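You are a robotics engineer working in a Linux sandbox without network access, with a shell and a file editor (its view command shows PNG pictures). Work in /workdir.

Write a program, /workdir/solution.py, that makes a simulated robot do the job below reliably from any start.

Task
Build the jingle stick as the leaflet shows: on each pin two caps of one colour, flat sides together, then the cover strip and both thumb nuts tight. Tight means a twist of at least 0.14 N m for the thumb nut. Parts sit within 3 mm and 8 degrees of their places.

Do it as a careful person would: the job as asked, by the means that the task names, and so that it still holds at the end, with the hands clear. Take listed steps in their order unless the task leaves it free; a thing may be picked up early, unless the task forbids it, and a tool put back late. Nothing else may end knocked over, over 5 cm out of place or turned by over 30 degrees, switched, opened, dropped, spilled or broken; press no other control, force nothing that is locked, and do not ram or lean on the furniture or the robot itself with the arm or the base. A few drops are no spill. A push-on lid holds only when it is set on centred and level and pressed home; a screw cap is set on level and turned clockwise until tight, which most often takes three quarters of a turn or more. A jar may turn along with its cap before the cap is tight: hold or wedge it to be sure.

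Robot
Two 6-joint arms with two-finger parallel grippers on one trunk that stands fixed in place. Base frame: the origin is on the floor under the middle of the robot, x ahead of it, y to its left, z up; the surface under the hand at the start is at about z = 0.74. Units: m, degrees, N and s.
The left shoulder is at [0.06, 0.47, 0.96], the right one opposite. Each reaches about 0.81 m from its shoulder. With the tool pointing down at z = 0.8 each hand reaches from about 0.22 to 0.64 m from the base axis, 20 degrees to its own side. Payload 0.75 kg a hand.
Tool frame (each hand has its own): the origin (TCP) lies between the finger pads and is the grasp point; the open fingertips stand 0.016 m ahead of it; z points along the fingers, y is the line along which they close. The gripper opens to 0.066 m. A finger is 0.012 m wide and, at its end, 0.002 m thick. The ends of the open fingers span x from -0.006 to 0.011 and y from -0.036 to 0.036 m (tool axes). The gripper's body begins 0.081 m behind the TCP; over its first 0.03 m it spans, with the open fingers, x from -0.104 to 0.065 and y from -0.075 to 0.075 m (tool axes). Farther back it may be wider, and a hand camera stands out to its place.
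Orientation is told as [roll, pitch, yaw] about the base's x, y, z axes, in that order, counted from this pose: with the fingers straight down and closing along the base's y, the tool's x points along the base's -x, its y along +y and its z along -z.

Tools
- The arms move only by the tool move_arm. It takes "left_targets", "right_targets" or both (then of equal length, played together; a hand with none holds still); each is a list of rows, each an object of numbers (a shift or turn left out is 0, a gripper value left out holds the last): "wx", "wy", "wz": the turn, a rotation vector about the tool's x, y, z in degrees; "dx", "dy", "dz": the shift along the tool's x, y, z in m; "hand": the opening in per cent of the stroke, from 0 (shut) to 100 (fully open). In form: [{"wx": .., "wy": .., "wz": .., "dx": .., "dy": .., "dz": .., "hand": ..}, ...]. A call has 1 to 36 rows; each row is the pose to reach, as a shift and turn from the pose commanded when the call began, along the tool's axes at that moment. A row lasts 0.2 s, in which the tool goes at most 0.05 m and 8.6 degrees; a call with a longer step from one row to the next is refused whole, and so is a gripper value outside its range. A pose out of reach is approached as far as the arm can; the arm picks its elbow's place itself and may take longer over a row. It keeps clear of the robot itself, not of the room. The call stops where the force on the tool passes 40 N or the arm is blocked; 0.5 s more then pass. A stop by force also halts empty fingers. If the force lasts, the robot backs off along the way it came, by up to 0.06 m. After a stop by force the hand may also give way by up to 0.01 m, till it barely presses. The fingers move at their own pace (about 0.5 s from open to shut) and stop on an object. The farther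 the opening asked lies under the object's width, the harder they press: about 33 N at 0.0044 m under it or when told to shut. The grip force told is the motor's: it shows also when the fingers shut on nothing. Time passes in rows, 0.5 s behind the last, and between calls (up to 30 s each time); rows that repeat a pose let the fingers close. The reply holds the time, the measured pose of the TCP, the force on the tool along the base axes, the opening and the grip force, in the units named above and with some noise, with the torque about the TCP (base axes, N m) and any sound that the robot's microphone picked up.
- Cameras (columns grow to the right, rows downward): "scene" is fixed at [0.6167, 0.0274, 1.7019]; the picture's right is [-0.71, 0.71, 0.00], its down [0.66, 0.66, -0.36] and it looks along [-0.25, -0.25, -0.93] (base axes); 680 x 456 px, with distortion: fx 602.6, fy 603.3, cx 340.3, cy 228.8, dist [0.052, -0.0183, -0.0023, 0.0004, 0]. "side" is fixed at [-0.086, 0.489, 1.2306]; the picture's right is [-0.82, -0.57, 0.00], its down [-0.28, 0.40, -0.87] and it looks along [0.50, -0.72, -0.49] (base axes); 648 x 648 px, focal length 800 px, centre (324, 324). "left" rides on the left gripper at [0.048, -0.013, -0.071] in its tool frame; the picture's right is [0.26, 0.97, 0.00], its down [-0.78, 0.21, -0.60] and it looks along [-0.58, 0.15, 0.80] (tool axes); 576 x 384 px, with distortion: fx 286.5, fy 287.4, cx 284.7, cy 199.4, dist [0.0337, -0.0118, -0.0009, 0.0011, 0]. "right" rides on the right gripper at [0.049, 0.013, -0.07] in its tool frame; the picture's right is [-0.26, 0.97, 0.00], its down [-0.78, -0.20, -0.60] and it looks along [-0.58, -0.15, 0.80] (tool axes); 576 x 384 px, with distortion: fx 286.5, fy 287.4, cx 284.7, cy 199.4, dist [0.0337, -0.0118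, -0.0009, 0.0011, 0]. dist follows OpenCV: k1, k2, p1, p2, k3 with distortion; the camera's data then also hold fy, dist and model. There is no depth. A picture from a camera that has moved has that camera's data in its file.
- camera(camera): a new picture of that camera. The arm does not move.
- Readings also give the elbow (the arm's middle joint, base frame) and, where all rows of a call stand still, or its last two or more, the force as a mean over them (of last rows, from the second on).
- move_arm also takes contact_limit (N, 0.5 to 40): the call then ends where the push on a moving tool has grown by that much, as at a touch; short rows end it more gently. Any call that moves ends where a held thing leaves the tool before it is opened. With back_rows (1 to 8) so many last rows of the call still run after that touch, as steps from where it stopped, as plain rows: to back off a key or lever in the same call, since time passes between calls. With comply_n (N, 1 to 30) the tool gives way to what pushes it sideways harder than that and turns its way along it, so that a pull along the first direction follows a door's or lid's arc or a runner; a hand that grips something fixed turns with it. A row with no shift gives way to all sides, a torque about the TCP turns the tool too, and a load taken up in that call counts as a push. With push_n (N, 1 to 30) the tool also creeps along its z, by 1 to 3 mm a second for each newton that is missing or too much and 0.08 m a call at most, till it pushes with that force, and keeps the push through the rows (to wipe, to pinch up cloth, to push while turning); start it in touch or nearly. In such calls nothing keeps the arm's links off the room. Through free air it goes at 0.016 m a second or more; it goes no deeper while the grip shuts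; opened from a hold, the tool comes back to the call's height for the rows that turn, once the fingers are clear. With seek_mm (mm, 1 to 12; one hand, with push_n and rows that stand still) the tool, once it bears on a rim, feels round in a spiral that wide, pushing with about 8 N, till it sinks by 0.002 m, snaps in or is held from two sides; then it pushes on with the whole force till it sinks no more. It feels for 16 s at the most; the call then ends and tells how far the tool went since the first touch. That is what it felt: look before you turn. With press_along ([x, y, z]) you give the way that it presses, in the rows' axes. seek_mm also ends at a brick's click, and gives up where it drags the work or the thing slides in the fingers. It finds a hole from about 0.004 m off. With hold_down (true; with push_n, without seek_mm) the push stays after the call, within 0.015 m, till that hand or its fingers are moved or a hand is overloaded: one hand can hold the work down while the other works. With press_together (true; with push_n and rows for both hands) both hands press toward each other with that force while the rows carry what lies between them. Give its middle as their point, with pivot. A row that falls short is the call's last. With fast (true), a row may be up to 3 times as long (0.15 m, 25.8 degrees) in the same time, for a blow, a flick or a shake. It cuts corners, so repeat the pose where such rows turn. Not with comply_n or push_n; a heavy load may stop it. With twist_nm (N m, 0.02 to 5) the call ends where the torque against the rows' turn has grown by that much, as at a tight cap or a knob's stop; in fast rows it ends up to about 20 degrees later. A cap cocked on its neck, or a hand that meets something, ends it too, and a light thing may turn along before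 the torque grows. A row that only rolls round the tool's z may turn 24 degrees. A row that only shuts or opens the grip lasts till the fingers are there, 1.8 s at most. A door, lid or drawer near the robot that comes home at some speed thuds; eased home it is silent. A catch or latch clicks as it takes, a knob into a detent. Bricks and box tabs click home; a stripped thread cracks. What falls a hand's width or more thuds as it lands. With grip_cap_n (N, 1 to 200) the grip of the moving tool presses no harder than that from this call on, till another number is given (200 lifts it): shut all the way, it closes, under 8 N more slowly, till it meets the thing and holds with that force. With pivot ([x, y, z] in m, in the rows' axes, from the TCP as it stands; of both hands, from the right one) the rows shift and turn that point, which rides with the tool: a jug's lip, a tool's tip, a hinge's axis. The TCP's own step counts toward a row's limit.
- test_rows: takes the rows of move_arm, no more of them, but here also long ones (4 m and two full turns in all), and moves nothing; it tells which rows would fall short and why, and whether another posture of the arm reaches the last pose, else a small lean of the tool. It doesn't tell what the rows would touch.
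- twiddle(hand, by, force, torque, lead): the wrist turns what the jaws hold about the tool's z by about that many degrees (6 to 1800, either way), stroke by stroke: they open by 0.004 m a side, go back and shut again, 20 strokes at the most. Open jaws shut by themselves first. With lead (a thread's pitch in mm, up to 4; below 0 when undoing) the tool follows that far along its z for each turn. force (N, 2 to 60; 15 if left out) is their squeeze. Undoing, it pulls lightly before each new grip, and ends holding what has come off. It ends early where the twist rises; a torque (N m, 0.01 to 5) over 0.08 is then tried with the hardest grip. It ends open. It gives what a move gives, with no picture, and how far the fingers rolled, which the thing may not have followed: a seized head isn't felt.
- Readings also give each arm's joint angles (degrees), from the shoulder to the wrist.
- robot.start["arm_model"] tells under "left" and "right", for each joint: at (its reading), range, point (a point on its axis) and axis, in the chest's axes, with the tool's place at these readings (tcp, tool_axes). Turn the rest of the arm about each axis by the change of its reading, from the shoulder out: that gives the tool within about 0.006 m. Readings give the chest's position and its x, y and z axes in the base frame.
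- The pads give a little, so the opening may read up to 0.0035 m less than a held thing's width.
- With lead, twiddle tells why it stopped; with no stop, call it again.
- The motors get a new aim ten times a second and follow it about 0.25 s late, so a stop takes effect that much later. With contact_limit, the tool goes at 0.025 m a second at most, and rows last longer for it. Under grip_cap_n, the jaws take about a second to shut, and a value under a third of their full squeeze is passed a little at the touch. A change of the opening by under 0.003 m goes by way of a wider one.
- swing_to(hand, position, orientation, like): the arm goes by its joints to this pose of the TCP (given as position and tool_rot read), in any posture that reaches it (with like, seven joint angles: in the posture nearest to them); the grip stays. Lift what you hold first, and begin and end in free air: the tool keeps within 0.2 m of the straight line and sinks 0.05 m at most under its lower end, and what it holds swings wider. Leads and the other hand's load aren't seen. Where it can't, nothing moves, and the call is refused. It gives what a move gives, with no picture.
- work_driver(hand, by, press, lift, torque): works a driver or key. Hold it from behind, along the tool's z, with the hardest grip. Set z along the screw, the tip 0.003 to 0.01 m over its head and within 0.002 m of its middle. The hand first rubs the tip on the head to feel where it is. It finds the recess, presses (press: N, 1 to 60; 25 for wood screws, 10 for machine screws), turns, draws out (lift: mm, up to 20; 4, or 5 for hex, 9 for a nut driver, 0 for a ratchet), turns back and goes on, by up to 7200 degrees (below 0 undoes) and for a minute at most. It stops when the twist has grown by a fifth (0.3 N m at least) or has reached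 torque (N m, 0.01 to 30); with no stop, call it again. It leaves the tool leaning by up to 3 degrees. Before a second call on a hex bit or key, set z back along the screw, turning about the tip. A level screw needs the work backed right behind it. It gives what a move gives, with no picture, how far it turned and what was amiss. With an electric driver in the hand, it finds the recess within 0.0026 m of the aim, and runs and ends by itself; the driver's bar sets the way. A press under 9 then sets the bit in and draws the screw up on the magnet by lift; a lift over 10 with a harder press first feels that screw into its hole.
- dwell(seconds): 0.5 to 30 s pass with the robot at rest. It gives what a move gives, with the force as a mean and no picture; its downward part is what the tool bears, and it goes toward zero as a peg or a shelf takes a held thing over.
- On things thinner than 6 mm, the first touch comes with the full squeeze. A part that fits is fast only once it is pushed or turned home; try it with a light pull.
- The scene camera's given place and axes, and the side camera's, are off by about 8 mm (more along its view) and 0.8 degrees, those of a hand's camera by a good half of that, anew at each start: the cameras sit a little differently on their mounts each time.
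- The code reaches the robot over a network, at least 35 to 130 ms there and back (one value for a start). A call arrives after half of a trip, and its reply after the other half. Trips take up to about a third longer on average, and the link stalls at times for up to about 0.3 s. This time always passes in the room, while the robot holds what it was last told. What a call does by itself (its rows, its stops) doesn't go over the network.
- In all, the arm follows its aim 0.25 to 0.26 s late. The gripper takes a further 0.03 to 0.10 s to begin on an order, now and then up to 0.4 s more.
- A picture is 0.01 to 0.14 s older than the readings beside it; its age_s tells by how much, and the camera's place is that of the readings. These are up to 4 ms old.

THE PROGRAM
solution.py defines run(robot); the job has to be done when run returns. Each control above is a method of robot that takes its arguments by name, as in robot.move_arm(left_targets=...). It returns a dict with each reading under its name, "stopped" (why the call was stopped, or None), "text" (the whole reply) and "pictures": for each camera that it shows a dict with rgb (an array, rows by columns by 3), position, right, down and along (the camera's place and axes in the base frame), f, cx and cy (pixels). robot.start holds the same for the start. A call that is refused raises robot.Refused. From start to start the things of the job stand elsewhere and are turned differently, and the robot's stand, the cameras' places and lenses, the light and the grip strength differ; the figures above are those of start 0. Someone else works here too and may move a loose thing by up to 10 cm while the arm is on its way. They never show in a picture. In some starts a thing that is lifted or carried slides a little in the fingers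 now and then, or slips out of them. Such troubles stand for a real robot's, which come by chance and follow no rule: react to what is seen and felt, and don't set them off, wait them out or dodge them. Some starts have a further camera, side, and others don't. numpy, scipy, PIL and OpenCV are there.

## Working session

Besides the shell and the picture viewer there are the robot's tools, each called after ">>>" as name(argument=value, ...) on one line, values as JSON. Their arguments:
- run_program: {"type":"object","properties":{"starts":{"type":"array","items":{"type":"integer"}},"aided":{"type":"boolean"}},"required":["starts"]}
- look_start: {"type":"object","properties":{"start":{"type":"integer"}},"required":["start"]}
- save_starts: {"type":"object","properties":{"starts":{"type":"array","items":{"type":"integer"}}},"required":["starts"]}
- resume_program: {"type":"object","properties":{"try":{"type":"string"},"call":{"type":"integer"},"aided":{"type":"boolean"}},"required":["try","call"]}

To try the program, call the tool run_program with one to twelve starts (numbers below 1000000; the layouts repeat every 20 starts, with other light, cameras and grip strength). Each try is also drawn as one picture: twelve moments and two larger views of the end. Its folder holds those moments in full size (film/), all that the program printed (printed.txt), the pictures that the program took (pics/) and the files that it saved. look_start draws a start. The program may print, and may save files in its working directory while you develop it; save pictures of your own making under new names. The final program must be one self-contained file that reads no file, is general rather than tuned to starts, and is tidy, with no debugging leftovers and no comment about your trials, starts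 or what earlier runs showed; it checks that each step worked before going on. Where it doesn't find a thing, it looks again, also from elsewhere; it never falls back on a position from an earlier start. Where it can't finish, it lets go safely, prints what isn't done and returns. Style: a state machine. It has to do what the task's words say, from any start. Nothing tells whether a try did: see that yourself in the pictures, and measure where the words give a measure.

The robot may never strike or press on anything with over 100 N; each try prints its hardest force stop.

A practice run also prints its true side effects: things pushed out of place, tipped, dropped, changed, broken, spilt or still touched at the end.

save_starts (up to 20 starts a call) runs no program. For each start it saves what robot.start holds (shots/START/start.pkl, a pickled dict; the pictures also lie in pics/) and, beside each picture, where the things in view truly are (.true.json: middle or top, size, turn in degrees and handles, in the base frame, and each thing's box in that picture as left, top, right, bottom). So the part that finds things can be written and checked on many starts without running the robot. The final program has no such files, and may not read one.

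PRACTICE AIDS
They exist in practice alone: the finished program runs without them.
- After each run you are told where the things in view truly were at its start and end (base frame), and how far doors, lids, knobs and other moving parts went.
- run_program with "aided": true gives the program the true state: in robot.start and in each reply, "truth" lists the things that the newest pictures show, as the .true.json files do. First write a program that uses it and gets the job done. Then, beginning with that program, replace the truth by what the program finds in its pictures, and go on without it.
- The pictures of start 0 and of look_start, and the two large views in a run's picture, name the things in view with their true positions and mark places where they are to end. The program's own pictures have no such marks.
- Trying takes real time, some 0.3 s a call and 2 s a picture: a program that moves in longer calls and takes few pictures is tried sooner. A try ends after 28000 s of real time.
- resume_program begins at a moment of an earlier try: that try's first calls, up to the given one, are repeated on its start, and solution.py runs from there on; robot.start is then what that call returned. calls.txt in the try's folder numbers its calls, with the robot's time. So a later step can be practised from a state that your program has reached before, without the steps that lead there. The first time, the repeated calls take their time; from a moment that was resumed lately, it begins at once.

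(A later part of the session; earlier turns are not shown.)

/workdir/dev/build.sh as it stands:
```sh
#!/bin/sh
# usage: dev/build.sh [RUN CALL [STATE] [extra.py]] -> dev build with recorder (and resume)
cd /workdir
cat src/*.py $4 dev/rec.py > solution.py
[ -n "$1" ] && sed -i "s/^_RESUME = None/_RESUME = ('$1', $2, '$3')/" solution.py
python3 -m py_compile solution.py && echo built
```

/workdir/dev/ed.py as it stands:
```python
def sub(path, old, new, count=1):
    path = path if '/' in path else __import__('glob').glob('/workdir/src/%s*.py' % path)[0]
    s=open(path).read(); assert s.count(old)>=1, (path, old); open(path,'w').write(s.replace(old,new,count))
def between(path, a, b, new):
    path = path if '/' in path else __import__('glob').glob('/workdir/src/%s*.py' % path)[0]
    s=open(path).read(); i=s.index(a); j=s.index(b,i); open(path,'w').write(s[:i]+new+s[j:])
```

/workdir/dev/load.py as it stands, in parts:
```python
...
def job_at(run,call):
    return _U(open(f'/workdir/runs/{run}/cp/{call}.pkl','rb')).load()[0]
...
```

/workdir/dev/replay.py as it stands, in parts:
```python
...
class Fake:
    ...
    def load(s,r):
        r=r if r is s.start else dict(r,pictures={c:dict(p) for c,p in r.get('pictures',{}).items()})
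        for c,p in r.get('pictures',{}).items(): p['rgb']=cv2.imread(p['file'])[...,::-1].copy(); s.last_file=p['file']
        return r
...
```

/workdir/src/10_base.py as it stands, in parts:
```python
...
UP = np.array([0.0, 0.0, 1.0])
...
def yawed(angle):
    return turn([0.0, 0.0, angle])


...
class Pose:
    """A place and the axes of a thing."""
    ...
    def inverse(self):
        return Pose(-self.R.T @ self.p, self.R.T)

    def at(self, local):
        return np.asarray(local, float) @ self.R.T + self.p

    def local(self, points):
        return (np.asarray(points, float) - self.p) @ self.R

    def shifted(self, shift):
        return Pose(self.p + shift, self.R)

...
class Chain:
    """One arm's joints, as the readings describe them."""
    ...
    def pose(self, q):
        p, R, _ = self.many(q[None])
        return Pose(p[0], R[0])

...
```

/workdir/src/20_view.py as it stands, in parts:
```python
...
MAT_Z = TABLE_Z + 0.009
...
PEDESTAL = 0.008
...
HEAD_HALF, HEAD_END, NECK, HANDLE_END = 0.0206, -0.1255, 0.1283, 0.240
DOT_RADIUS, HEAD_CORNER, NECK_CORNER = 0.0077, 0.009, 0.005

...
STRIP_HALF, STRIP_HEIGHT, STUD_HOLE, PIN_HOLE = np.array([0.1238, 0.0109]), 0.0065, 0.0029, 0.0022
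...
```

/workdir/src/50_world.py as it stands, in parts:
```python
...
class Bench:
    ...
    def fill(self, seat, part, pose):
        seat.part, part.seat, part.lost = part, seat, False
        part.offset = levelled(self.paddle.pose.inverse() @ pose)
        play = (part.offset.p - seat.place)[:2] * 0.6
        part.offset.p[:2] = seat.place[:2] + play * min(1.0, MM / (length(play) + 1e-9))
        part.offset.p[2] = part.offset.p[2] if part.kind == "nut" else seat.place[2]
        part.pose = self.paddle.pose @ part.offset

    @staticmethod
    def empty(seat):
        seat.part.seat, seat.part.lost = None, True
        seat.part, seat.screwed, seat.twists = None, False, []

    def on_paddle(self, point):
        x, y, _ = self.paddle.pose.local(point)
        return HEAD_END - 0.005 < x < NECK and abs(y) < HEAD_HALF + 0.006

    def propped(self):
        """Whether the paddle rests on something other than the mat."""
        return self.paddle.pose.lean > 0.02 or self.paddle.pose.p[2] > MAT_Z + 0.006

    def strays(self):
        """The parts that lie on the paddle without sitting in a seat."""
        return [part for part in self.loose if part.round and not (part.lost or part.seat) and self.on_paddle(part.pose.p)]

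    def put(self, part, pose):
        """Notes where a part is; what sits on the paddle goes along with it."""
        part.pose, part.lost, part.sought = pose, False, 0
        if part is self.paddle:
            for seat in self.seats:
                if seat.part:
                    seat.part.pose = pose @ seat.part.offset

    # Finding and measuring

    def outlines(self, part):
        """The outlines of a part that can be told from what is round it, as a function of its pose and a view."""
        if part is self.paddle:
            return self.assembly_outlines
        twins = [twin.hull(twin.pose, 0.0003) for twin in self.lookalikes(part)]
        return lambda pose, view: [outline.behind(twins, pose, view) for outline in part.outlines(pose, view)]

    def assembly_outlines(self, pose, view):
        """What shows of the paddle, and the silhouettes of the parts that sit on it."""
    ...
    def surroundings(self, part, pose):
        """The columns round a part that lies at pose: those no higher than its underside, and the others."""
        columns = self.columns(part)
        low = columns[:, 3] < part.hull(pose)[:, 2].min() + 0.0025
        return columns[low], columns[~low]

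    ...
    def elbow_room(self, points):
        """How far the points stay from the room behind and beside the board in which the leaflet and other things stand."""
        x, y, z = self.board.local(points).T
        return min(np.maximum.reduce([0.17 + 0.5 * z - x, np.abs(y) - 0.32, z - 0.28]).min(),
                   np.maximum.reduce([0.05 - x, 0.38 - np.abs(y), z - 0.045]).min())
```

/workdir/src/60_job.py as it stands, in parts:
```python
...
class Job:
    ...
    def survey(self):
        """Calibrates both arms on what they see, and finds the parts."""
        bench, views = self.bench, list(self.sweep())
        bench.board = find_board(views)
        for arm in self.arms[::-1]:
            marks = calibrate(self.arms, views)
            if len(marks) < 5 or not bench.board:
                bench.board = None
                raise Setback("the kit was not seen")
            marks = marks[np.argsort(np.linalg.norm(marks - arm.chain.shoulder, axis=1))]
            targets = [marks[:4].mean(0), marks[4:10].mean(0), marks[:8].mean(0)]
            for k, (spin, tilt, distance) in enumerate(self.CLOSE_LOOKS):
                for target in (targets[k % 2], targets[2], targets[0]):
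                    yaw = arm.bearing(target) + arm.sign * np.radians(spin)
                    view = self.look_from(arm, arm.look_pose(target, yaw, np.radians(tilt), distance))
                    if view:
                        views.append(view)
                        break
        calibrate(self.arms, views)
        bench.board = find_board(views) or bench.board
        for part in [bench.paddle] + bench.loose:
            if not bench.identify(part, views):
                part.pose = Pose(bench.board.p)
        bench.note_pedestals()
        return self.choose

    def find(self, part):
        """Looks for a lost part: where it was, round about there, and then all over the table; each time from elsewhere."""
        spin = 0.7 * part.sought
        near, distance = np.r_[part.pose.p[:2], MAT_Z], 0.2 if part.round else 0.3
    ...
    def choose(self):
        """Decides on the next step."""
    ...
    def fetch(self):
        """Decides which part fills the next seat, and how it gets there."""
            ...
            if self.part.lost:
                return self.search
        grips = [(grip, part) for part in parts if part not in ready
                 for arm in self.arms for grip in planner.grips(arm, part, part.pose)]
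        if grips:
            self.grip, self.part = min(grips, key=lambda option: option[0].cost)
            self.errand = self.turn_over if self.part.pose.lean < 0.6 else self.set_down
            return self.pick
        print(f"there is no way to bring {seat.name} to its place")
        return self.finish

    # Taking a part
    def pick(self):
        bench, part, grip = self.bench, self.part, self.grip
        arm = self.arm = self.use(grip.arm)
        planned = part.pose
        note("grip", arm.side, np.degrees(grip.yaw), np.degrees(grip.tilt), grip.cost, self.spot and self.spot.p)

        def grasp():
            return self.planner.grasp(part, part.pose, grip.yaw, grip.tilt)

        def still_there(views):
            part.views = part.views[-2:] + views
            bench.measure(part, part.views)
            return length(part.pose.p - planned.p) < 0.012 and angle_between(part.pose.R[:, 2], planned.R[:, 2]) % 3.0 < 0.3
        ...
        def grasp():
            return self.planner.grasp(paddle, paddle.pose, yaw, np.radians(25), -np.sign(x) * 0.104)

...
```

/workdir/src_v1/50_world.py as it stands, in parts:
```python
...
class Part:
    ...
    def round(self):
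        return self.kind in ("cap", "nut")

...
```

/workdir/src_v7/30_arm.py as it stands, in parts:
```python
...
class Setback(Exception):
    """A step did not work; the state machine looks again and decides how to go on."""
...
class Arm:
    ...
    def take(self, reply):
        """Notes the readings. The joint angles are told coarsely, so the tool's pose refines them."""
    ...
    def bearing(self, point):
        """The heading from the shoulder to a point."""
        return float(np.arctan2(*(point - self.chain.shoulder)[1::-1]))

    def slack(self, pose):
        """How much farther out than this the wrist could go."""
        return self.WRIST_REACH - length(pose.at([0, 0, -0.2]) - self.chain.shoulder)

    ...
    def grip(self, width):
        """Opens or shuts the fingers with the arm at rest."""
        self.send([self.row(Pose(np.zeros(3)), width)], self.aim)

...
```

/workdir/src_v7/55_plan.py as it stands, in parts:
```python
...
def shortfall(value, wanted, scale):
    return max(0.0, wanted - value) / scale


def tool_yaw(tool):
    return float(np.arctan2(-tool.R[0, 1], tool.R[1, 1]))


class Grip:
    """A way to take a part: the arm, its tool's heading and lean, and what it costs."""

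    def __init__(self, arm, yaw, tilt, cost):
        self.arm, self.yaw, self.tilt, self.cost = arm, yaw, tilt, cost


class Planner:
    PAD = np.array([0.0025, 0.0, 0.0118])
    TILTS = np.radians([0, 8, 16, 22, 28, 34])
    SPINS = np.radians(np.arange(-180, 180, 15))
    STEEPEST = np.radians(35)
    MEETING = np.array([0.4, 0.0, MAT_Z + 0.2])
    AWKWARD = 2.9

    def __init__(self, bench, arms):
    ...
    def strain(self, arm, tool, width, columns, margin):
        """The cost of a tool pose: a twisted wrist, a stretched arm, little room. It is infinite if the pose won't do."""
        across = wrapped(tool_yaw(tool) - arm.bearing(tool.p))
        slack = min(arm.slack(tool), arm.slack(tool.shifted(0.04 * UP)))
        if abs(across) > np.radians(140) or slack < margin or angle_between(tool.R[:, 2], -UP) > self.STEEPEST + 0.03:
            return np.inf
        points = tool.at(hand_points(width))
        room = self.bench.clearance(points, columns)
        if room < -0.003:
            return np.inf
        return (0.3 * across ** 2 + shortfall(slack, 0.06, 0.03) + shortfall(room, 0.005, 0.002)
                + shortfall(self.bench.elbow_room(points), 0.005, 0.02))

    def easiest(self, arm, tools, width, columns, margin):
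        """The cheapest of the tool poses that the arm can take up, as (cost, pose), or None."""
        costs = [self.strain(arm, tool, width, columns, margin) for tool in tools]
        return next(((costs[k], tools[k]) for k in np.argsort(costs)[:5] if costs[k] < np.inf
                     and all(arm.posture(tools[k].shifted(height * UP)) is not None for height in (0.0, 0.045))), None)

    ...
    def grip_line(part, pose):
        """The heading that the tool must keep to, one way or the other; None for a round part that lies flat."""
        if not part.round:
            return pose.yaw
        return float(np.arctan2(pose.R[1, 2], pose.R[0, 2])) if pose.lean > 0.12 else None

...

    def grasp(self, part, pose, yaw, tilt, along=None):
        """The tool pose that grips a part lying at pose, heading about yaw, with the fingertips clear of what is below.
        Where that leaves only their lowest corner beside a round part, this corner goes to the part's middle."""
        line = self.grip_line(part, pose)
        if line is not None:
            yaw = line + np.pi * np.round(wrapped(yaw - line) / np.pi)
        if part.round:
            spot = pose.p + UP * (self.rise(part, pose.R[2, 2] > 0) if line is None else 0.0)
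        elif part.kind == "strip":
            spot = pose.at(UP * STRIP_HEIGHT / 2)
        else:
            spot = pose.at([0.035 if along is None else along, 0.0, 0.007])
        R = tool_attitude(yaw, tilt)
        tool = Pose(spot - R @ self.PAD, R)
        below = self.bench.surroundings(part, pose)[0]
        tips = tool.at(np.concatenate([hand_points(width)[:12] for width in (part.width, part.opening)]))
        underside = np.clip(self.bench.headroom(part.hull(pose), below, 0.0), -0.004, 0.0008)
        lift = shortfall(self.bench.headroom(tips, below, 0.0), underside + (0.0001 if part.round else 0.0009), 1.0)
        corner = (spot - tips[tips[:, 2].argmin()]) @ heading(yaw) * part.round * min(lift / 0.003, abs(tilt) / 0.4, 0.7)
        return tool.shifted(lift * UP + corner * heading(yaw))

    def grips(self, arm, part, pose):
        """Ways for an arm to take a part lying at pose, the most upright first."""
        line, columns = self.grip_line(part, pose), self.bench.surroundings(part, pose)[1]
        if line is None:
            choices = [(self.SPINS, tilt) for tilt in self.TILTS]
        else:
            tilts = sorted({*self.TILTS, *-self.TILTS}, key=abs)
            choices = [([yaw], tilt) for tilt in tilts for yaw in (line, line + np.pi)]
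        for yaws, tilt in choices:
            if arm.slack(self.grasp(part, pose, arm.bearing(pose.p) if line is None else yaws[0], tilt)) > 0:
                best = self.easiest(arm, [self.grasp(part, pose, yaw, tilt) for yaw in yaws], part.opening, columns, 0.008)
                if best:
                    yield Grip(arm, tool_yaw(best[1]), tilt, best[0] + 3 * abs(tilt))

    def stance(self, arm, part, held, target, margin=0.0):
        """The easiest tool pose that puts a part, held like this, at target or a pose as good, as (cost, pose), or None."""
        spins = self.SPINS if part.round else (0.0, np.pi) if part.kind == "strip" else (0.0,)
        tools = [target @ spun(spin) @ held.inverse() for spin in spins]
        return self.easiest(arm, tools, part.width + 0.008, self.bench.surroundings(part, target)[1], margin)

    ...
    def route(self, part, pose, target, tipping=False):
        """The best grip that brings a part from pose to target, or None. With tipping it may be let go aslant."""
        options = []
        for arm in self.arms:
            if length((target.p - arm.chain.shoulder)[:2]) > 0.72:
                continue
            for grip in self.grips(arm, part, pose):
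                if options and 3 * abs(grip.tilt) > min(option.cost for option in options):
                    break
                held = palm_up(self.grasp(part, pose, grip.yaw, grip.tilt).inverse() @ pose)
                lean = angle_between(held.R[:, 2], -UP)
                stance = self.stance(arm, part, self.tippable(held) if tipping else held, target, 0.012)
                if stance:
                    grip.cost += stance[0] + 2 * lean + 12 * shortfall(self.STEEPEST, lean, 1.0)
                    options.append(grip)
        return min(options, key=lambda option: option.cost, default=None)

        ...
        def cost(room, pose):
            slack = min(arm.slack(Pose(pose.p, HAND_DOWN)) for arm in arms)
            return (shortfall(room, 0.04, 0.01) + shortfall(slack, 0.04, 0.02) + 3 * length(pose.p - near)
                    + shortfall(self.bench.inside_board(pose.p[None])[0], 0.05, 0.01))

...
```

View /workdir/v/a.png

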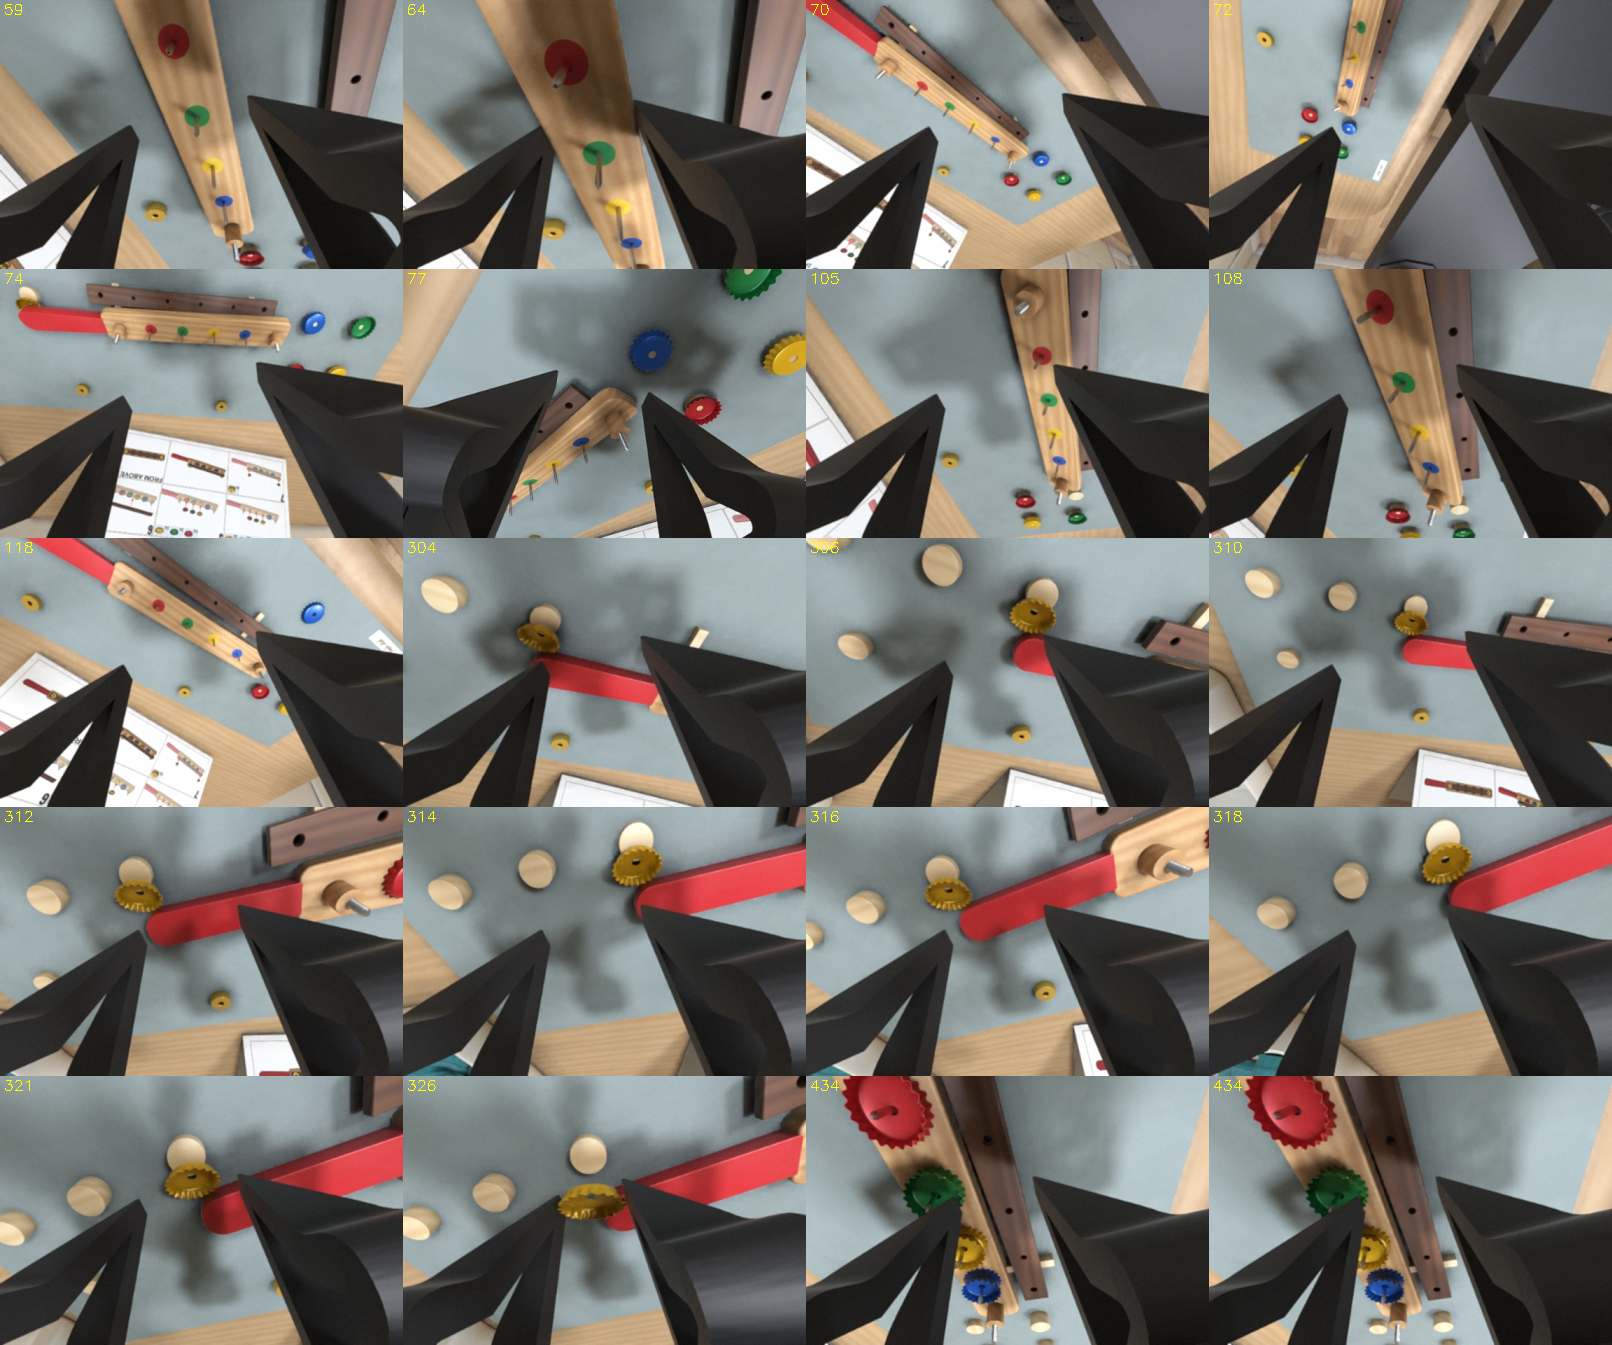

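```bash
cd /workdir; cp -r src src_v8; cat > /tmp/e2.py <<'EOF'
from ed import *
between('55','class Grip:','class Planner:','''class Grip:
    """A way to take a part: the arm, its tool's heading and lean, where along the part and how wide open, and the cost."""

    def __init__(self, arm, yaw, tilt, along, opening, cost):
        self.arm, self.yaw, self.tilt, self.along, self.opening, self.cost = arm, yaw, tilt, along, opening, cost


''')
sub('55','def grasp(self, part, pose, yaw, tilt, along=None):','def grasp(self, part, pose, yaw, tilt, along):')
sub('55','''        elif part.kind == "strip":
            spot = pose.at(UP * STRIP_HEIGHT / 2)
        else:
            spot = pose.at([0.035 if along is None else along, 0.0, 0.007])
''','''        else:
            spot = pose.at([along, 0.0, STRIP_HEIGHT / 2 if part.kind == "strip" else 0.007])
''')
between('55','    def grips(self, arm, part, pose):','    def stance(','''    @staticmethod
    def holds(part):
        """Where along a part and how wide open the fingers may come down, as (extra cost, along, opening). The usual way
        comes first; the others are for a part that is hemmed in."""
        along, narrow = PADDLE_BALANCE if part.kind == "paddle" else 0.0, part.width + 0.008
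        ends = [(3 + 10 * x, s * x, narrow) for x in (0.044, 0.087, 0.114) for s in (1, -1) if part.kind == "strip"]
        return [(0.0, along, part.opening), (1.2, along, narrow)] + ends

    def grips(self, arm, part, pose):
        """Ways for an arm to take a part lying at pose, the most upright first."""
        line, columns = self.grip_line(part, pose), self.bench.surroundings(part, pose)[1]
        if line is None:
            choices = [(self.SPINS, tilt) for tilt in self.TILTS]
        else:
            tilts = sorted({*self.TILTS, *-self.TILTS}, key=abs)
            choices = [([yaw], tilt) for tilt in tilts for yaw in (line, line + np.pi)]
        for yaws, tilt in choices:
            options = []
            for extra, along, opening in self.holds(part):
                straight = self.grasp(part, pose, arm.bearing(pose.p) if line is None else yaws[0], tilt, along)
                if arm.slack(straight) <= 0 or any(option.cost < extra + 3 * abs(tilt) for option in options):
                    break
                best = self.easiest(arm, [self.grasp(part, pose, yaw, tilt, along) for yaw in yaws], opening, columns, 0.008)
                if best:
                    options.append(Grip(arm, tool_yaw(best[1]), tilt, along, opening, best[0] + extra + 3 * abs(tilt)))
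            yield from sorted(options, key=lambda option: option.cost)[:1]

''')
sub('55','self.grasp(part, pose, grip.yaw, grip.tilt).inverse()','self.grasp(part, pose, grip.yaw, grip.tilt, grip.along).inverse()')
sub('20','DOT_RADIUS, HEAD_CORNER, NECK_CORNER = 0.0077, 0.009, 0.005','DOT_RADIUS, HEAD_CORNER, NECK_CORNER, PADDLE_BALANCE = 0.0077, 0.009, 0.005, 0.035')
sub('60','return self.planner.grasp(part, part.pose, grip.yaw, grip.tilt)','return self.planner.grasp(part, part.pose, grip.yaw, grip.tilt, grip.along)')
sub('60','''            return self.choose
        arm.line(grasp().shifted(0.012 * UP))
''','''            return self.choose
        if grip.opening < part.opening:
            arm.grip(grip.opening)
        arm.line(grasp().shifted(0.012 * UP))
''')
sub('60','grip.cost, self.spot and self.spot.p)','grip.cost, grip.along, grip.opening, self.spot and self.spot.p)')
sub('60','''        print(f"there is no way to bring {seat.name} to its place")
        return self.finish
''','''        for part in parts:
            part.lost = True
        raise Setback(f"there is no way to bring {seat.name} to its place")
''')
EOF
PYTHONPATH=dev python /tmp/e2.py; cat dev/load.py | head -60; ls runs/033_start42/cp | tr '\n' ' '; grep -n "^[0-9]* == \(fetch\|pick\)" runs/033_start42/trace.txt | tail -8
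```

```text
import sys,json; sys.path.insert(0,'/workdir/dev')
from replay import *
G=lib(); globals().update(G)
def survey(run):
    """All hand views of a run, calibrated."""
    f=Fake(run); arms={s:Arm(f,s) for s in SIDES}; views=[]
    for n,k,r in f.log:
        if n=='camera':
            if k['camera'] in SIDES:
                r=f.load(r); a=arms[k['camera']]; v=View(r['pictures'][a.side],a.cast,a); v.raw=r['pictures'][a.side]['rgb']; v.file=f.last_file; views.append(v)
        elif 'refused' not in r:
            for a in arms.values(): a.take(r)
    return f,arms,views
def zoom(view,centre,half,k,curves=(),img=None):
    c=view.pixels(np.array(centre)); h=int(half*view.scale(np.array(centre))); n=k
    s=n/(2*h+1); xs,ys=np.meshgrid((np.arange(n)+.5)/s-h-.5+c[0],(np.arange(n)+.5)/s-h-.5+c[1])
    im=cv2.remap(view.raw if img is None else img,xs.astype(np.float32),ys.astype(np.float32),cv2.INTER_CUBIC)
    for pts in curves:
        uv=(view.pixels(pts)-c+h+.5)*s-.5
        for p in uv:
            if np.abs(p).max()<1e4: cv2.circle(im,tuple(np.round(p*16).astype(int)),10,(255,0,255),-1,cv2.LINE_AA,4)
    return im
def ring(c,r,n=24):
    a=np.arange(n)*2*np.pi/n; return np.array(c)+r*np.stack([np.cos(a),np.sin(a),0*a],1)
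def sheet(ims,cols,out):
    while len(ims)%cols: ims.append(ims[0]*0)
    cv2.imwrite(out,np.vstack([np.hstack(ims[i:i+cols]) for i in range(0,len(ims),cols)])[...,::-1])
import pickle as _pk
class _U(_pk.Unpickler):
    def persistent_load(s,k): return None if k=='robot' else G[k]
G['checkpoint']=lambda *a:None
def job_at(run,call):
    return _U(open(f'/workdir/runs/{run}/cp/{call}.pkl','rb')).load()[0]
def view_at(run,call,job):
    """The view taken by call number `call` of a run."""
    f=Fake('/workdir/runs/'+run); base=eval(open(f'/workdir/runs/{run}/resume.txt').read()); base=base[1] if base else 0
    arms={a.side:a for a in job.arms}
    for n,k,r in f.log[:call-base]:
        if n!='camera' and 'refused' not in r:
            for a in job.arms: a.take(r)
    n,k,r=f.log[call-base-1]; assert n=='camera',n
    r=f.load(r); a=arms[k['camera']]; v=View(r['pictures'][a.side],a.cast,a); v.raw=r['pictures'][a.side]['rgb']; v.file=f.last_file
    return v
def overlay(view,fits=(),s=2,gain=1.0,frame=None):
    im=cv2.resize(np.clip(view.raw*gain,0,255).astype(np.uint8),None,fx=s,fy=s,interpolation=cv2.INTER_CUBIC)
    cs,_=cv2.findContours(cv2.resize((view.free>0.5).astype(np.uint8),None,fx=s,fy=s,interpolation=0),cv2.RETR_LIST,cv2.CHAIN_APPROX_NONE)
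    cv2.drawContours(im,cs,-1,(0,255,255),1)
    for F in fits:
        e=F.sightings[-1]; uv=view.pixels(((frame@F.pose) if frame else F.pose).at(e['points']))
        for p,ok,sh,m,n in zip(uv,e['found'],e['shown'],e['miss'],e['noise']):
            if sh: cv2.circle(im,tuple(np.round(((p+.5)*s-.5)*16).astype(int)),18,(0,255,0) if ok and abs(m)<2.5*n else (255,0,255),-1,cv2.LINE_AA,4)
    return im
def save(im,f='/workdir/v/a.png'): cv2.imwrite(f,im[...,::-1])
0.pkl 108.pkl 111.pkl 123.pkl 137.pkl 140.pkl 153.pkl 168.pkl 171.pkl 184.pkl 199.pkl 202.pkl 216.pkl 232.pkl 235.pkl 247.pkl 262.pkl 265.pkl 279.pkl 294.pkl 297.pkl 309.pkl 322.pkl 325.pkl 338.pkl 353.pkl 356.pkl 372.pkl 387.pkl 390.pkl 403.pkl 418.pkl 421.pkl 438.pkl 446.pkl 454.pkl 462.pkl 469.pkl 477.pkl 482.pkl 491.pkl 501.pkl 51.pkl 513.pkl 522.pkl 540.pkl 553.pkl 558.pkl 568.pkl 576.pkl 582.pkl 591.pkl 599.pkl 609.pkl 619.pkl 628.pkl 70.pkl 78.pkl 80.pkl 93.pkl 212:297 == fetch nut the upper red cap
213:297 == pick red cap the upper red cap
238:325 == fetch nut the cover strip
239:325 == pick strip the cover strip
264:356 == fetch nut the thumb nut at the head
265:356 == pick nut the thumb nut at the head
290:390 == fetch nut the thumb nut at the handle
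291:390 == pick nut the thumb nut at the handle
```

```bash
cd /workdir; cat > /tmp/e3.py <<'EOF'
from ed import *
sub('55','''                straight = self.grasp(part, pose, arm.bearing(pose.p) if line is None else yaws[0], tilt, along)
                if arm.slack(straight) <= 0 or any(option.cost < extra + 3 * abs(tilt) for option in options):
                    break
                best = self.easiest(arm, [self.grasp(part, pose, yaw, tilt, along) for yaw in yaws], opening, columns, 0.008)
                if best:
                    options.append(Grip(arm, tool_yaw(best[1]), tilt, along, opening, best[0] + extra + 3 * abs(tilt)))
''','''                cost, ahead = extra + 3 * abs(tilt), arm.bearing(pose.p) if line is None else yaws[0]
                if any(option.cost < cost for option in options):
                    break
                if arm.slack(self.grasp(part, pose, ahead, tilt, along)) > 0:
                    tools = [self.grasp(part, pose, yaw, tilt, along) for yaw in yaws]
                    best = self.easiest(arm, tools, opening, columns, 0.008)
                    options += [Grip(arm, tool_yaw(best[1]), tilt, along, opening, cost + best[0])] if best else []
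''')
EOF
PYTHONPATH=dev python /tmp/e3.py; grep -n "def lib" -A8 dev/replay.py; cat > dev/t10.py <<'EOF'
import sys,time; sys.path.insert(0,'/workdir/dev')
from load import *
def show(job,t):
    g=job.grip; print('  ',job.part,g.arm.side,'yaw %.0f tilt %.0f along %.3f open %.3f cost %.2f'%(np.degrees(g.yaw),np.degrees(g.tilt),g.along,g.opening,g.cost),job.errand.__name__,None if job.spot is None else job.spot.p.round(3),'%.1fs'%(time.time()-t))
for gap,slide in ((0.0075,0.02),(0.004,0.02),(0.0,0.02),(0.0,0.0),(0.0,-0.03)):
    job=job_at('033_start42',325); b=job.bench
    for s in b.seats: s.__dict__.setdefault('allowance',np.zeros(3))
    P=b.paddle.pose; side=np.sign(P.local(b.strip.pose.p)[1])
    b.strip.pose=Pose(P.at([slide,side*(gap+HEAD_HALF+STRIP_HALF[1]),PEDESTAL]),P.R)
    print(gap,slide,P.p.round(3),b.strip.pose.p.round(3)); t=time.time()
    try:
        st=job.choose()
        while st.__name__ in('fetch','choose'): st=st()
        show(job,t)
    except Setback as e: print('  ',e,time.time()-t)
import re
for run in ('033_start42','033_start48','033_start53'):
    tr=open(f'/workdir/runs/{run}/trace.txt').read()
    for m in re.finditer(r'^(\d+) == fetch.*\n\d+ == pick.*\n\d+ (grip.*)',tr,re.M):
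        try: job=job_at(run,int(m[1]))
        except Exception as e: continue
        t=time.time()
        st=job.choose()
        while st.__name__ in('fetch','choose'): st=st()
        print(run,m[1],m[2],end=' ->'); show(job,t)
EOF
timeout 500 python dev/t10.py
```

```text
30:def lib(upto='9'):
31-    g={'note':lambda *a:None}
32-    src=''.join(open(f).read() for f in sorted(glob.glob('/workdir/src/*.py')) if os.path.basename(f)[0]<=upto)
33-    open('/tmp/lib.py','w').write(src); exec(compile(src,'/tmp/lib.py','exec'),g); return g
0.0075 0.02 [ 0.29 -0.08  0.75] [ 0.33 -0.06  0.76]
   strip right yaw 89 tilt 0 along 0.000 open 0.029 cost 3.70 set_down [ 0.44 -0.13  0.75] 2.6s
0.004 0.02 [ 0.29 -0.08  0.75] [ 0.32 -0.06  0.76]
   strip right yaw 89 tilt 0 along 0.000 open 0.029 cost 4.95 set_down [ 0.44 -0.13  0.75] 2.4s
0.0 0.02 [ 0.29 -0.08  0.75] [ 0.32 -0.06  0.76]
   strip right yaw 89 tilt 16 along 0.114 open 0.029 cost 9.23 set_down [ 0.44 -0.13  0.75] 2.4s
0.0 0.0 [ 0.29 -0.08  0.75] [ 0.32 -0.08  0.76]
   there is no way to bring the cover strip to its place 8.541923761367798
0.0 -0.03 [ 0.29 -0.08  0.75] [ 0.32 -0.11  0.76]
   strip right yaw 89 tilt 0 along -0.114 open 0.029 cost 4.65 set_down [ 0.44 -0.13  0.75] 3.0s
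033_start42 80 grip right 60.0 16 1.59 None ->   blue cap right yaw 60 tilt 16 along 0.000 open 0.049 cost 1.59 place None 1.1s
033_start42 111 grip right 0 0 0.0019 None ->   blue cap right yaw -0 tilt 0 along 0.000 open 0.049 cost 0.00 place None 0.2s
033_start42 140 grip left -45 22 2.13 None ->   yellow cap left yaw -45 tilt 22 along 0.000 open 0.049 cost 2.13 place None 0.5s
033_start42 171 grip right 15.0 0 0.0018 None ->   green cap right yaw 15 tilt 0 along 0.000 open 0.049 cost 0.00 place None 0.1s
033_start42 202 grip right 0 0 0.0018 None ->   red cap right yaw -0 tilt 0 along 0.000 open 0.049 cost 0.00 place None 0.1s
033_start42 235 grip right 15.0 0 0.0042 None ->   yellow cap right yaw 15 tilt 0 along 0.000 open 0.049 cost 0.00 place None 0.2s
033_start42 265 grip left -45 8 1.07 None ->   green cap left yaw -45 tilt 8 along 0.000 open 0.049 cost 1.07 place None 0.4s
033_start42 297 grip left -45 8 1.04 None ->   red cap left yaw -45 tilt 8 along 0.000 open 0.049 cost 1.04 place None 0.6s
033_start42 325 grip right 89.3 0 0.2358 None ->   strip right yaw 89 tilt 0 along 0.000 open 0.039 cost 0.24 place None 0.5s
033_start42 356 grip right 15.0 0 0.0080 None ->   nut right yaw 15 tilt 0 along 0.000 open 0.038 cost 0.01 place None 0.6s
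033_start42 390 grip left -45 22 2.24 None ->   nut left yaw -45 tilt 22 along 0.000 open 0.038 cost 2.24 place None 0.7s
033_start48 80 grip left -45 8 1.09 None ->   blue cap left yaw -45 tilt 8 along 0.000 open 0.049 cost 1.09 place None 0.5s
033_start48 110 grip right -15.0 22 2.21 None ->   blue cap right yaw -15 tilt 22 along 0.000 open 0.049 cost 2.21 place None 0.6s
033_start48 141 grip left -15.0 22 1.96 None ->   yellow cap left yaw -15 tilt 22 along 0.000 open 0.049 cost 1.96 place None 0.5s
033_start48 170 grip right 30.0 8 0.7012 None ->   green cap right yaw 30 tilt 8 along 0.000 open 0.049 cost 0.70 place None 0.6s
033_start48 203 grip right 15.0 0 0.0076 None ->   red cap right yaw 15 tilt 0 along 0.000 open 0.049 cost 0.01 place None 0.4s
033_start48 233 grip right 15.0 16 1.44 None ->   yellow cap right yaw 15 tilt 16 along 0.000 open 0.049 cost 1.44 place None 1.0s
033_start48 263 grip left -45 0 0.0148 [0.2980 0.0060 0.7520] ->   green cap left yaw -45 tilt 0 along 0.000 open 0.049 cost 0.01 set_down [0.3  0.01 0.75] 1.7s
033_start48 284 grip right 75 8 0.7132 None ->   green cap right yaw 75 tilt 8 along 0.000 open 0.049 cost 0.71 place None 0.9s
033_start48 314 grip left -45 0 0.0145 [0.2980 0.0060 0.7520] ->   red cap left yaw -45 tilt 0 along 0.000 open 0.049 cost 0.01 set_down [0.3  0.01 0.75] 1.4s
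033_start48 336 grip right 60.0 0 0.0091 None ->   red cap right yaw 60 tilt 0 along 0.000 open 0.049 cost 0.01 place None 1.1s
033_start48 371 grip right 90.1 0 1.50 None ->   strip right yaw 90 tilt 0 along 0.000 open 0.039 cost 1.50 place None 2.8s
033_start48 400 grip left -91.0 0 2.46 None ->   nut left yaw -91 tilt 0 along 0.000 open 0.038 cost 2.46 place None 2.4s
033_start48 448 grip right 45 0 0.0028 None ->   nut right yaw 45 tilt 0 along 0.000 open 0.038 cost 0.00 place None 0.4s
033_start48 508 grip right 45 0 0.0009 None ->   nut right yaw 45 tilt 0 along 0.000 open 0.038 cost 0.00 place None 0.2s
033_start48 564 grip right 60.0 0 0.0054 None ->   nut right yaw 60 tilt 0 along 0.000 open 0.038 cost 0.01 place None 0.1s
033_start53 55 grip left -45 0 0.0011 None ->   blue cap left yaw -45 tilt 0 along 0.000 open 0.049 cost 0.00 place None 0.4s
033_start53 84 grip right 0 28 2.84 None ->   blue cap right yaw -0 tilt 28 along 0.000 open 0.049 cost 2.84 place None 1.4s
033_start53 113 grip left -30.0 0 0.2458 None ->   yellow cap left yaw -30 tilt 0 along 0.000 open 0.049 cost 0.25 place None 0.4s
033_start53 144 grip right 15.0 8 0.95 None ->   green cap right yaw 15 tilt 8 along 0.000 open 0.049 cost 0.95 place None 0.9s
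033_start53 174 grip right 30.0 0 0.0053 None ->   red cap right yaw 30 tilt 0 along 0.000 open 0.049 cost 0.01 place None 0.5s
033_start53 206 grip right 75 16 1.85 None ->   yellow cap right yaw 75 tilt 16 along 0.000 open 0.049 cost 1.85 place None 1.6s
033_start53 236 grip left -45 8 1.16 None ->   green cap left yaw -45 tilt 8 along 0.000 open 0.049 cost 1.16 place None 1.1s
033_start53 268 grip left -60.0 22 1.96 None ->   red cap left yaw -60 tilt 22 along 0.000 open 0.049 cost 1.96 place None 1.1s
033_start53 302 grip left -91.4 8 0.93 None ->   strip left yaw -91 tilt 8 along 0.000 open 0.039 cost 0.93 place None 0.6s
033_start53 331 grip left 45 0 1.33 None ->   nut left yaw 45 tilt 0 along 0.000 open 0.038 cost 1.33 place None 1.4s
033_start53 339 grip right 45 0 0.0175 [0.2617 -0.0101 0.7538] ->   nut right yaw 45 tilt 0 along 0.000 open 0.038 cost 0.02 set_down [ 0.26 -0.01  0.75] 2.1s
033_start53 364 grip left -135 8 1.12 None ->   nut left yaw -135 tilt 8 along 0.000 open 0.038 cost 1.12 place None 1.9s
033_start53 394 grip left -45 16 4.84 [0.3027 0.0288 0.7538] ->   nut left yaw -45 tilt 16 along 0.000 open 0.038 cost 4.84 set_down [0.3  0.03 0.75] 4.3s
033_start53 420 grip right 60.0 0 0.6247 None ->   nut right yaw 60 tilt 0 along 0.000 open 0.038 cost 0.62 place None 1.4s
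```

```bash
cd /workdir; cat > /tmp/e4.py <<'EOF'
from ed import *
sub('55','''        return (0.3 * across ** 2 + shortfall(slack, 0.06, 0.03) + shortfall(room, 0.005, 0.002)
                + shortfall(self.bench.elbow_room(points), 0.005, 0.02))
''','''        return (0.3 * across ** 2 + shortfall(slack, 0.06, 0.03) + shortfall(room, 0.005, 0.002)
                + shortfall(room, -0.001, 0.001) + shortfall(self.bench.elbow_room(points), 0.005, 0.02))
''')
EOF
PYTHONPATH=dev python /tmp/e4.py; timeout 500 python dev/t10.py | head -10; dev/build.sh
```

```text
0.0075 0.02 [ 0.29 -0.08  0.75] [ 0.33 -0.06  0.76]
   strip right yaw 89 tilt 0 along 0.000 open 0.029 cost 3.70 set_down [ 0.44 -0.13  0.75] 5.2s
0.004 0.02 [ 0.29 -0.08  0.75] [ 0.32 -0.06  0.76]
   strip right yaw 89 tilt 0 along 0.000 open 0.029 cost 5.83 set_down [ 0.44 -0.13  0.75] 5.2s
0.0 0.02 [ 0.29 -0.08  0.75] [ 0.32 -0.06  0.76]
   strip right yaw 89 tilt 16 along 0.114 open 0.029 cost 9.53 set_down [ 0.44 -0.13  0.75] 4.0s
0.0 0.0 [ 0.29 -0.08  0.75] [ 0.32 -0.08  0.76]
   there is no way to bring the cover strip to its place 11.032650470733643
0.0 -0.03 [ 0.29 -0.08  0.75] [ 0.32 -0.11  0.76]
   strip right yaw 89 tilt 0 along -0.114 open 0.029 cost 4.65 set_down [ 0.44 -0.13  0.75] 4.2s
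built
```

>>> run_program(starts=[61], aided=true)

```text
start 61: the program ran to its end; ended at 1123 s after 695 calls; force stops 0; side effects: none; picture: runs/037_start61/film.png
truly, at the start (base frame, m): jingle paddle middle [0.434, -0.201, 0.772], turned -91.0 degrees; blue jingle cap middle [0.354, 0.042, 0.76], turned 89.0 degrees; blue jingle cap middle [0.419, -0.474, 0.76], turned 89.0 degrees; yellow jingle cap middle [0.43, 0.111, 0.76], turned 89.0 degrees; yellow jingle cap middle [0.346, -0.348, 0.76], turned 89.0 degrees; green jingle cap middle [0.345, -0.413, 0.76], turned 89.0 degrees; green jingle cap middle [0.355, 0.112, 0.76], turned 89.0 degrees; red jingle cap middle [0.344, -0.478, 0.76], turned 89.0 degrees; red jingle cap middle [0.429, 0.041, 0.76], turned 89.0 degrees; cover strip middle [0.345, -0.143, 0.76], turned -91.0 degrees; thumb nut middle [0.507, -0.069, 0.754], turned 84.0 degrees; thumb nut middle [0.488, -0.318, 0.754], turned -164.0 degrees; jingle stick project board middle [0.39, -0.174, 0.751], turned -91.0 degrees; jingle stick leaflet middle [0.712, -0.118, 0.873], turned -102.0 degrees
truly, at the end (base frame, m): jingle paddle middle [0.266, -0.177, 0.772], turned -91.0 degrees; blue jingle cap middle [0.269, -0.054, 0.766], turned 87.0 degrees; blue jingle cap middle [0.269, -0.055, 0.772], turned 146.0 degrees; yellow jingle cap middle [0.268, -0.099, 0.766], turned 44.0 degrees; yellow jingle cap middle [0.268, -0.098, 0.772], turned 116.0 degrees; green jingle cap middle [0.266, -0.141, 0.766], turned 132.0 degrees; green jingle cap middle [0.265, -0.142, 0.772], turned 28.0 degrees; red jingle cap middle [0.266, -0.185, 0.766], turned 147.0 degrees; red jingle cap middle [0.266,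 -0.186, 0.772], turned 132.0 degrees; cover strip middle [0.267, -0.119, 0.783], turned -91.0 degrees; thumb nut middle [0.265, -0.227, 0.792], turned 70.0 degrees; thumb nut middle [0.269, -0.012, 0.792], turned -116.0 degrees; teal t-shirt middle [0.609, -0.678, 0.776], its own corners (two of the hem, then the upper outer ends) [[0.605, -0.599, 0.745], [0.613, -0.671, 0.745], [0.511, -0.727, 0.745], [0.686, -0.623, 0.745]], the middle of its top edge [0.586, -0.762, 0.749], 20% lying open; shirt basket middle [0.6, -0.675, 0.765], turned -180.0 degrees; jingle stick project board middle [0.39, -0.173, 0.751], turned -91.0 degrees
The jingle stick is built.
```

```bash
cd /workdir; grep -n "== \(fetch\|pick\).*strip" runs/037_start61/trace.txt; grep -c "SETBACK" runs/037_start61/trace.txt; grep " grip " runs/037_start61/trace.txt | cut -c1-90; grep "twists" runs/037_start61/trace.txt
```

```text
280:355 == fetch nut the cover strip
281:355 == pick strip the cover strip
0
52 grip right 88.9 0 0.3382 0.0350 0.0585 [0.2785 -0.1123 0.7490]
75 grip left -60.0 8 0.7674 0 0.0485 None
115 grip right 0 0 0.0010 0 0.0485 None
149 grip left -45 16 1.85 0 0.0485 None
179 grip right 15.0 0 0.0019 0 0.0485 None
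207 grip right 0 0 0.0040 0 0.0485 None
239 grip right 30.0 0 0.2059 0 0.0485 None
268 grip left -45 0 0.0226 0 0.0485 [0.2909 0.0676 0.7520]
291 grip right 90 8 1.52 0 0.0485 None
322 grip right 60.0 22 2.67 0 0.0485 None
355 grip right 88.9 0 0.2294 0 0.0390 None
400 grip right 0 0 0.0366 0 0.0376 None
432 grip right 45 16 1.63 0 0.0376 None
572 twists [0 0 0.23 0.25 0.17] 0.2200 0.0192 23.9
685 twists [0 0 0.10 0.16 0.23 0.20 0.33] 0.2550 0.0192 24.6
```

```bash
cd /workdir; cat > dev/x61.py <<'EOF'

def _patch(job):
    for a in job.arms:
        a.chain = Chain(_pickle.load(open('/workdir/runs/037_start61/log.pkl', 'rb'))[0], a.side)
        a.take(job.robot.start); a.aim = a.q + a.bias
    b = job.bench
    b.put(b.paddle, Pose([0.389, -0.118, MAT_Z], yawed(np.radians(-91))))
    b.paddle.lost = b.strip.lost = True
    fetch = Job.fetch
    Job.fetch = lambda self: self.finish if self.seat.kind == "nut" else fetch(self)
EOF
dev/build.sh 037_start61 355 choose dev/x61.py
```

```text
built
```

>>> resume_program(try="036_start61", call=426)

```text
start 61: the program ran to its end; ended at 784 s after 65 calls; force stops 0; side effects: none; picture: runs/038_start61/film.png
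truly, at the start (base frame, m): jingle paddle middle [0.434, -0.201, 0.772], turned -91.0 degrees; blue jingle cap middle [0.354, 0.042, 0.76], turned 89.0 degrees; blue jingle cap middle [0.419, -0.474, 0.76], turned 89.0 degrees; yellow jingle cap middle [0.43, 0.111, 0.76], turned 89.0 degrees; yellow jingle cap middle [0.346, -0.348, 0.76], turned 89.0 degrees; green jingle cap middle [0.345, -0.413, 0.76], turned 89.0 degrees; green jingle cap middle [0.355, 0.112, 0.76], turned 89.0 degrees; red jingle cap middle [0.344, -0.478, 0.76], turned 89.0 degrees; red jingle cap middle [0.429, 0.041, 0.76], turned 89.0 degrees; cover strip middle [0.345, -0.143, 0.76], turned -91.0 degrees; thumb nut middle [0.507, -0.069, 0.754], turned 84.0 degrees; thumb nut middle [0.488, -0.318, 0.754], turned -164.0 degrees; jingle stick project board middle [0.39, -0.174, 0.751], turned -91.0 degrees; jingle stick leaflet middle [0.712, -0.118, 0.873], turned -102.0 degrees
truly, at the end (base frame, m): jingle paddle middle [0.386, -0.174, 0.772], turned -91.0 degrees; blue jingle cap middle [0.388, -0.052, 0.766], turned 27.0 degrees; blue jingle cap middle [0.388, -0.052, 0.772], turned 146.0 degrees; yellow jingle cap middle [0.386, -0.096, 0.766], turned 14.0 degrees; yellow jingle cap middle [0.386, -0.096, 0.772], turned 166.0 degrees; green jingle cap middle [0.385, -0.139, 0.766], turned 119.0 degrees; green jingle cap middle [0.387, -0.14, 0.772], turned -2.0 degrees; red jingle cap middle [0.385, -0.182, 0.766], turned 105.0 degrees; red jingle cap middle [0.384, -0.184, 0.772], turned 48.0 degrees; cover strip middle [0.386, -0.117, 0.783], turned -91.0 degrees; thumb nut middle [0.507, -0.069, 0.754], turned 84.0 degrees; thumb nut middle [0.488, -0.317, 0.754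], turned -164.0 degrees; teal t-shirt middle [0.609, -0.678, 0.776], its own corners (two of the hem, then the upper outer ends) [[0.605, -0.599, 0.745], [0.613, -0.671, 0.745], [0.511, -0.727, 0.745], [0.686, -0.623, 0.745]], the middle of its top edge [0.586, -0.762, 0.749], 20% lying open; shirt basket middle [0.6, -0.675, 0.765], turned -180.0 degrees; jingle stick project board middle [0.39, -0.174, 0.751], turned -91.0 degrees
Not done: the thumb nut at the head is not in place; the thumb nut at the handle is not in place
```

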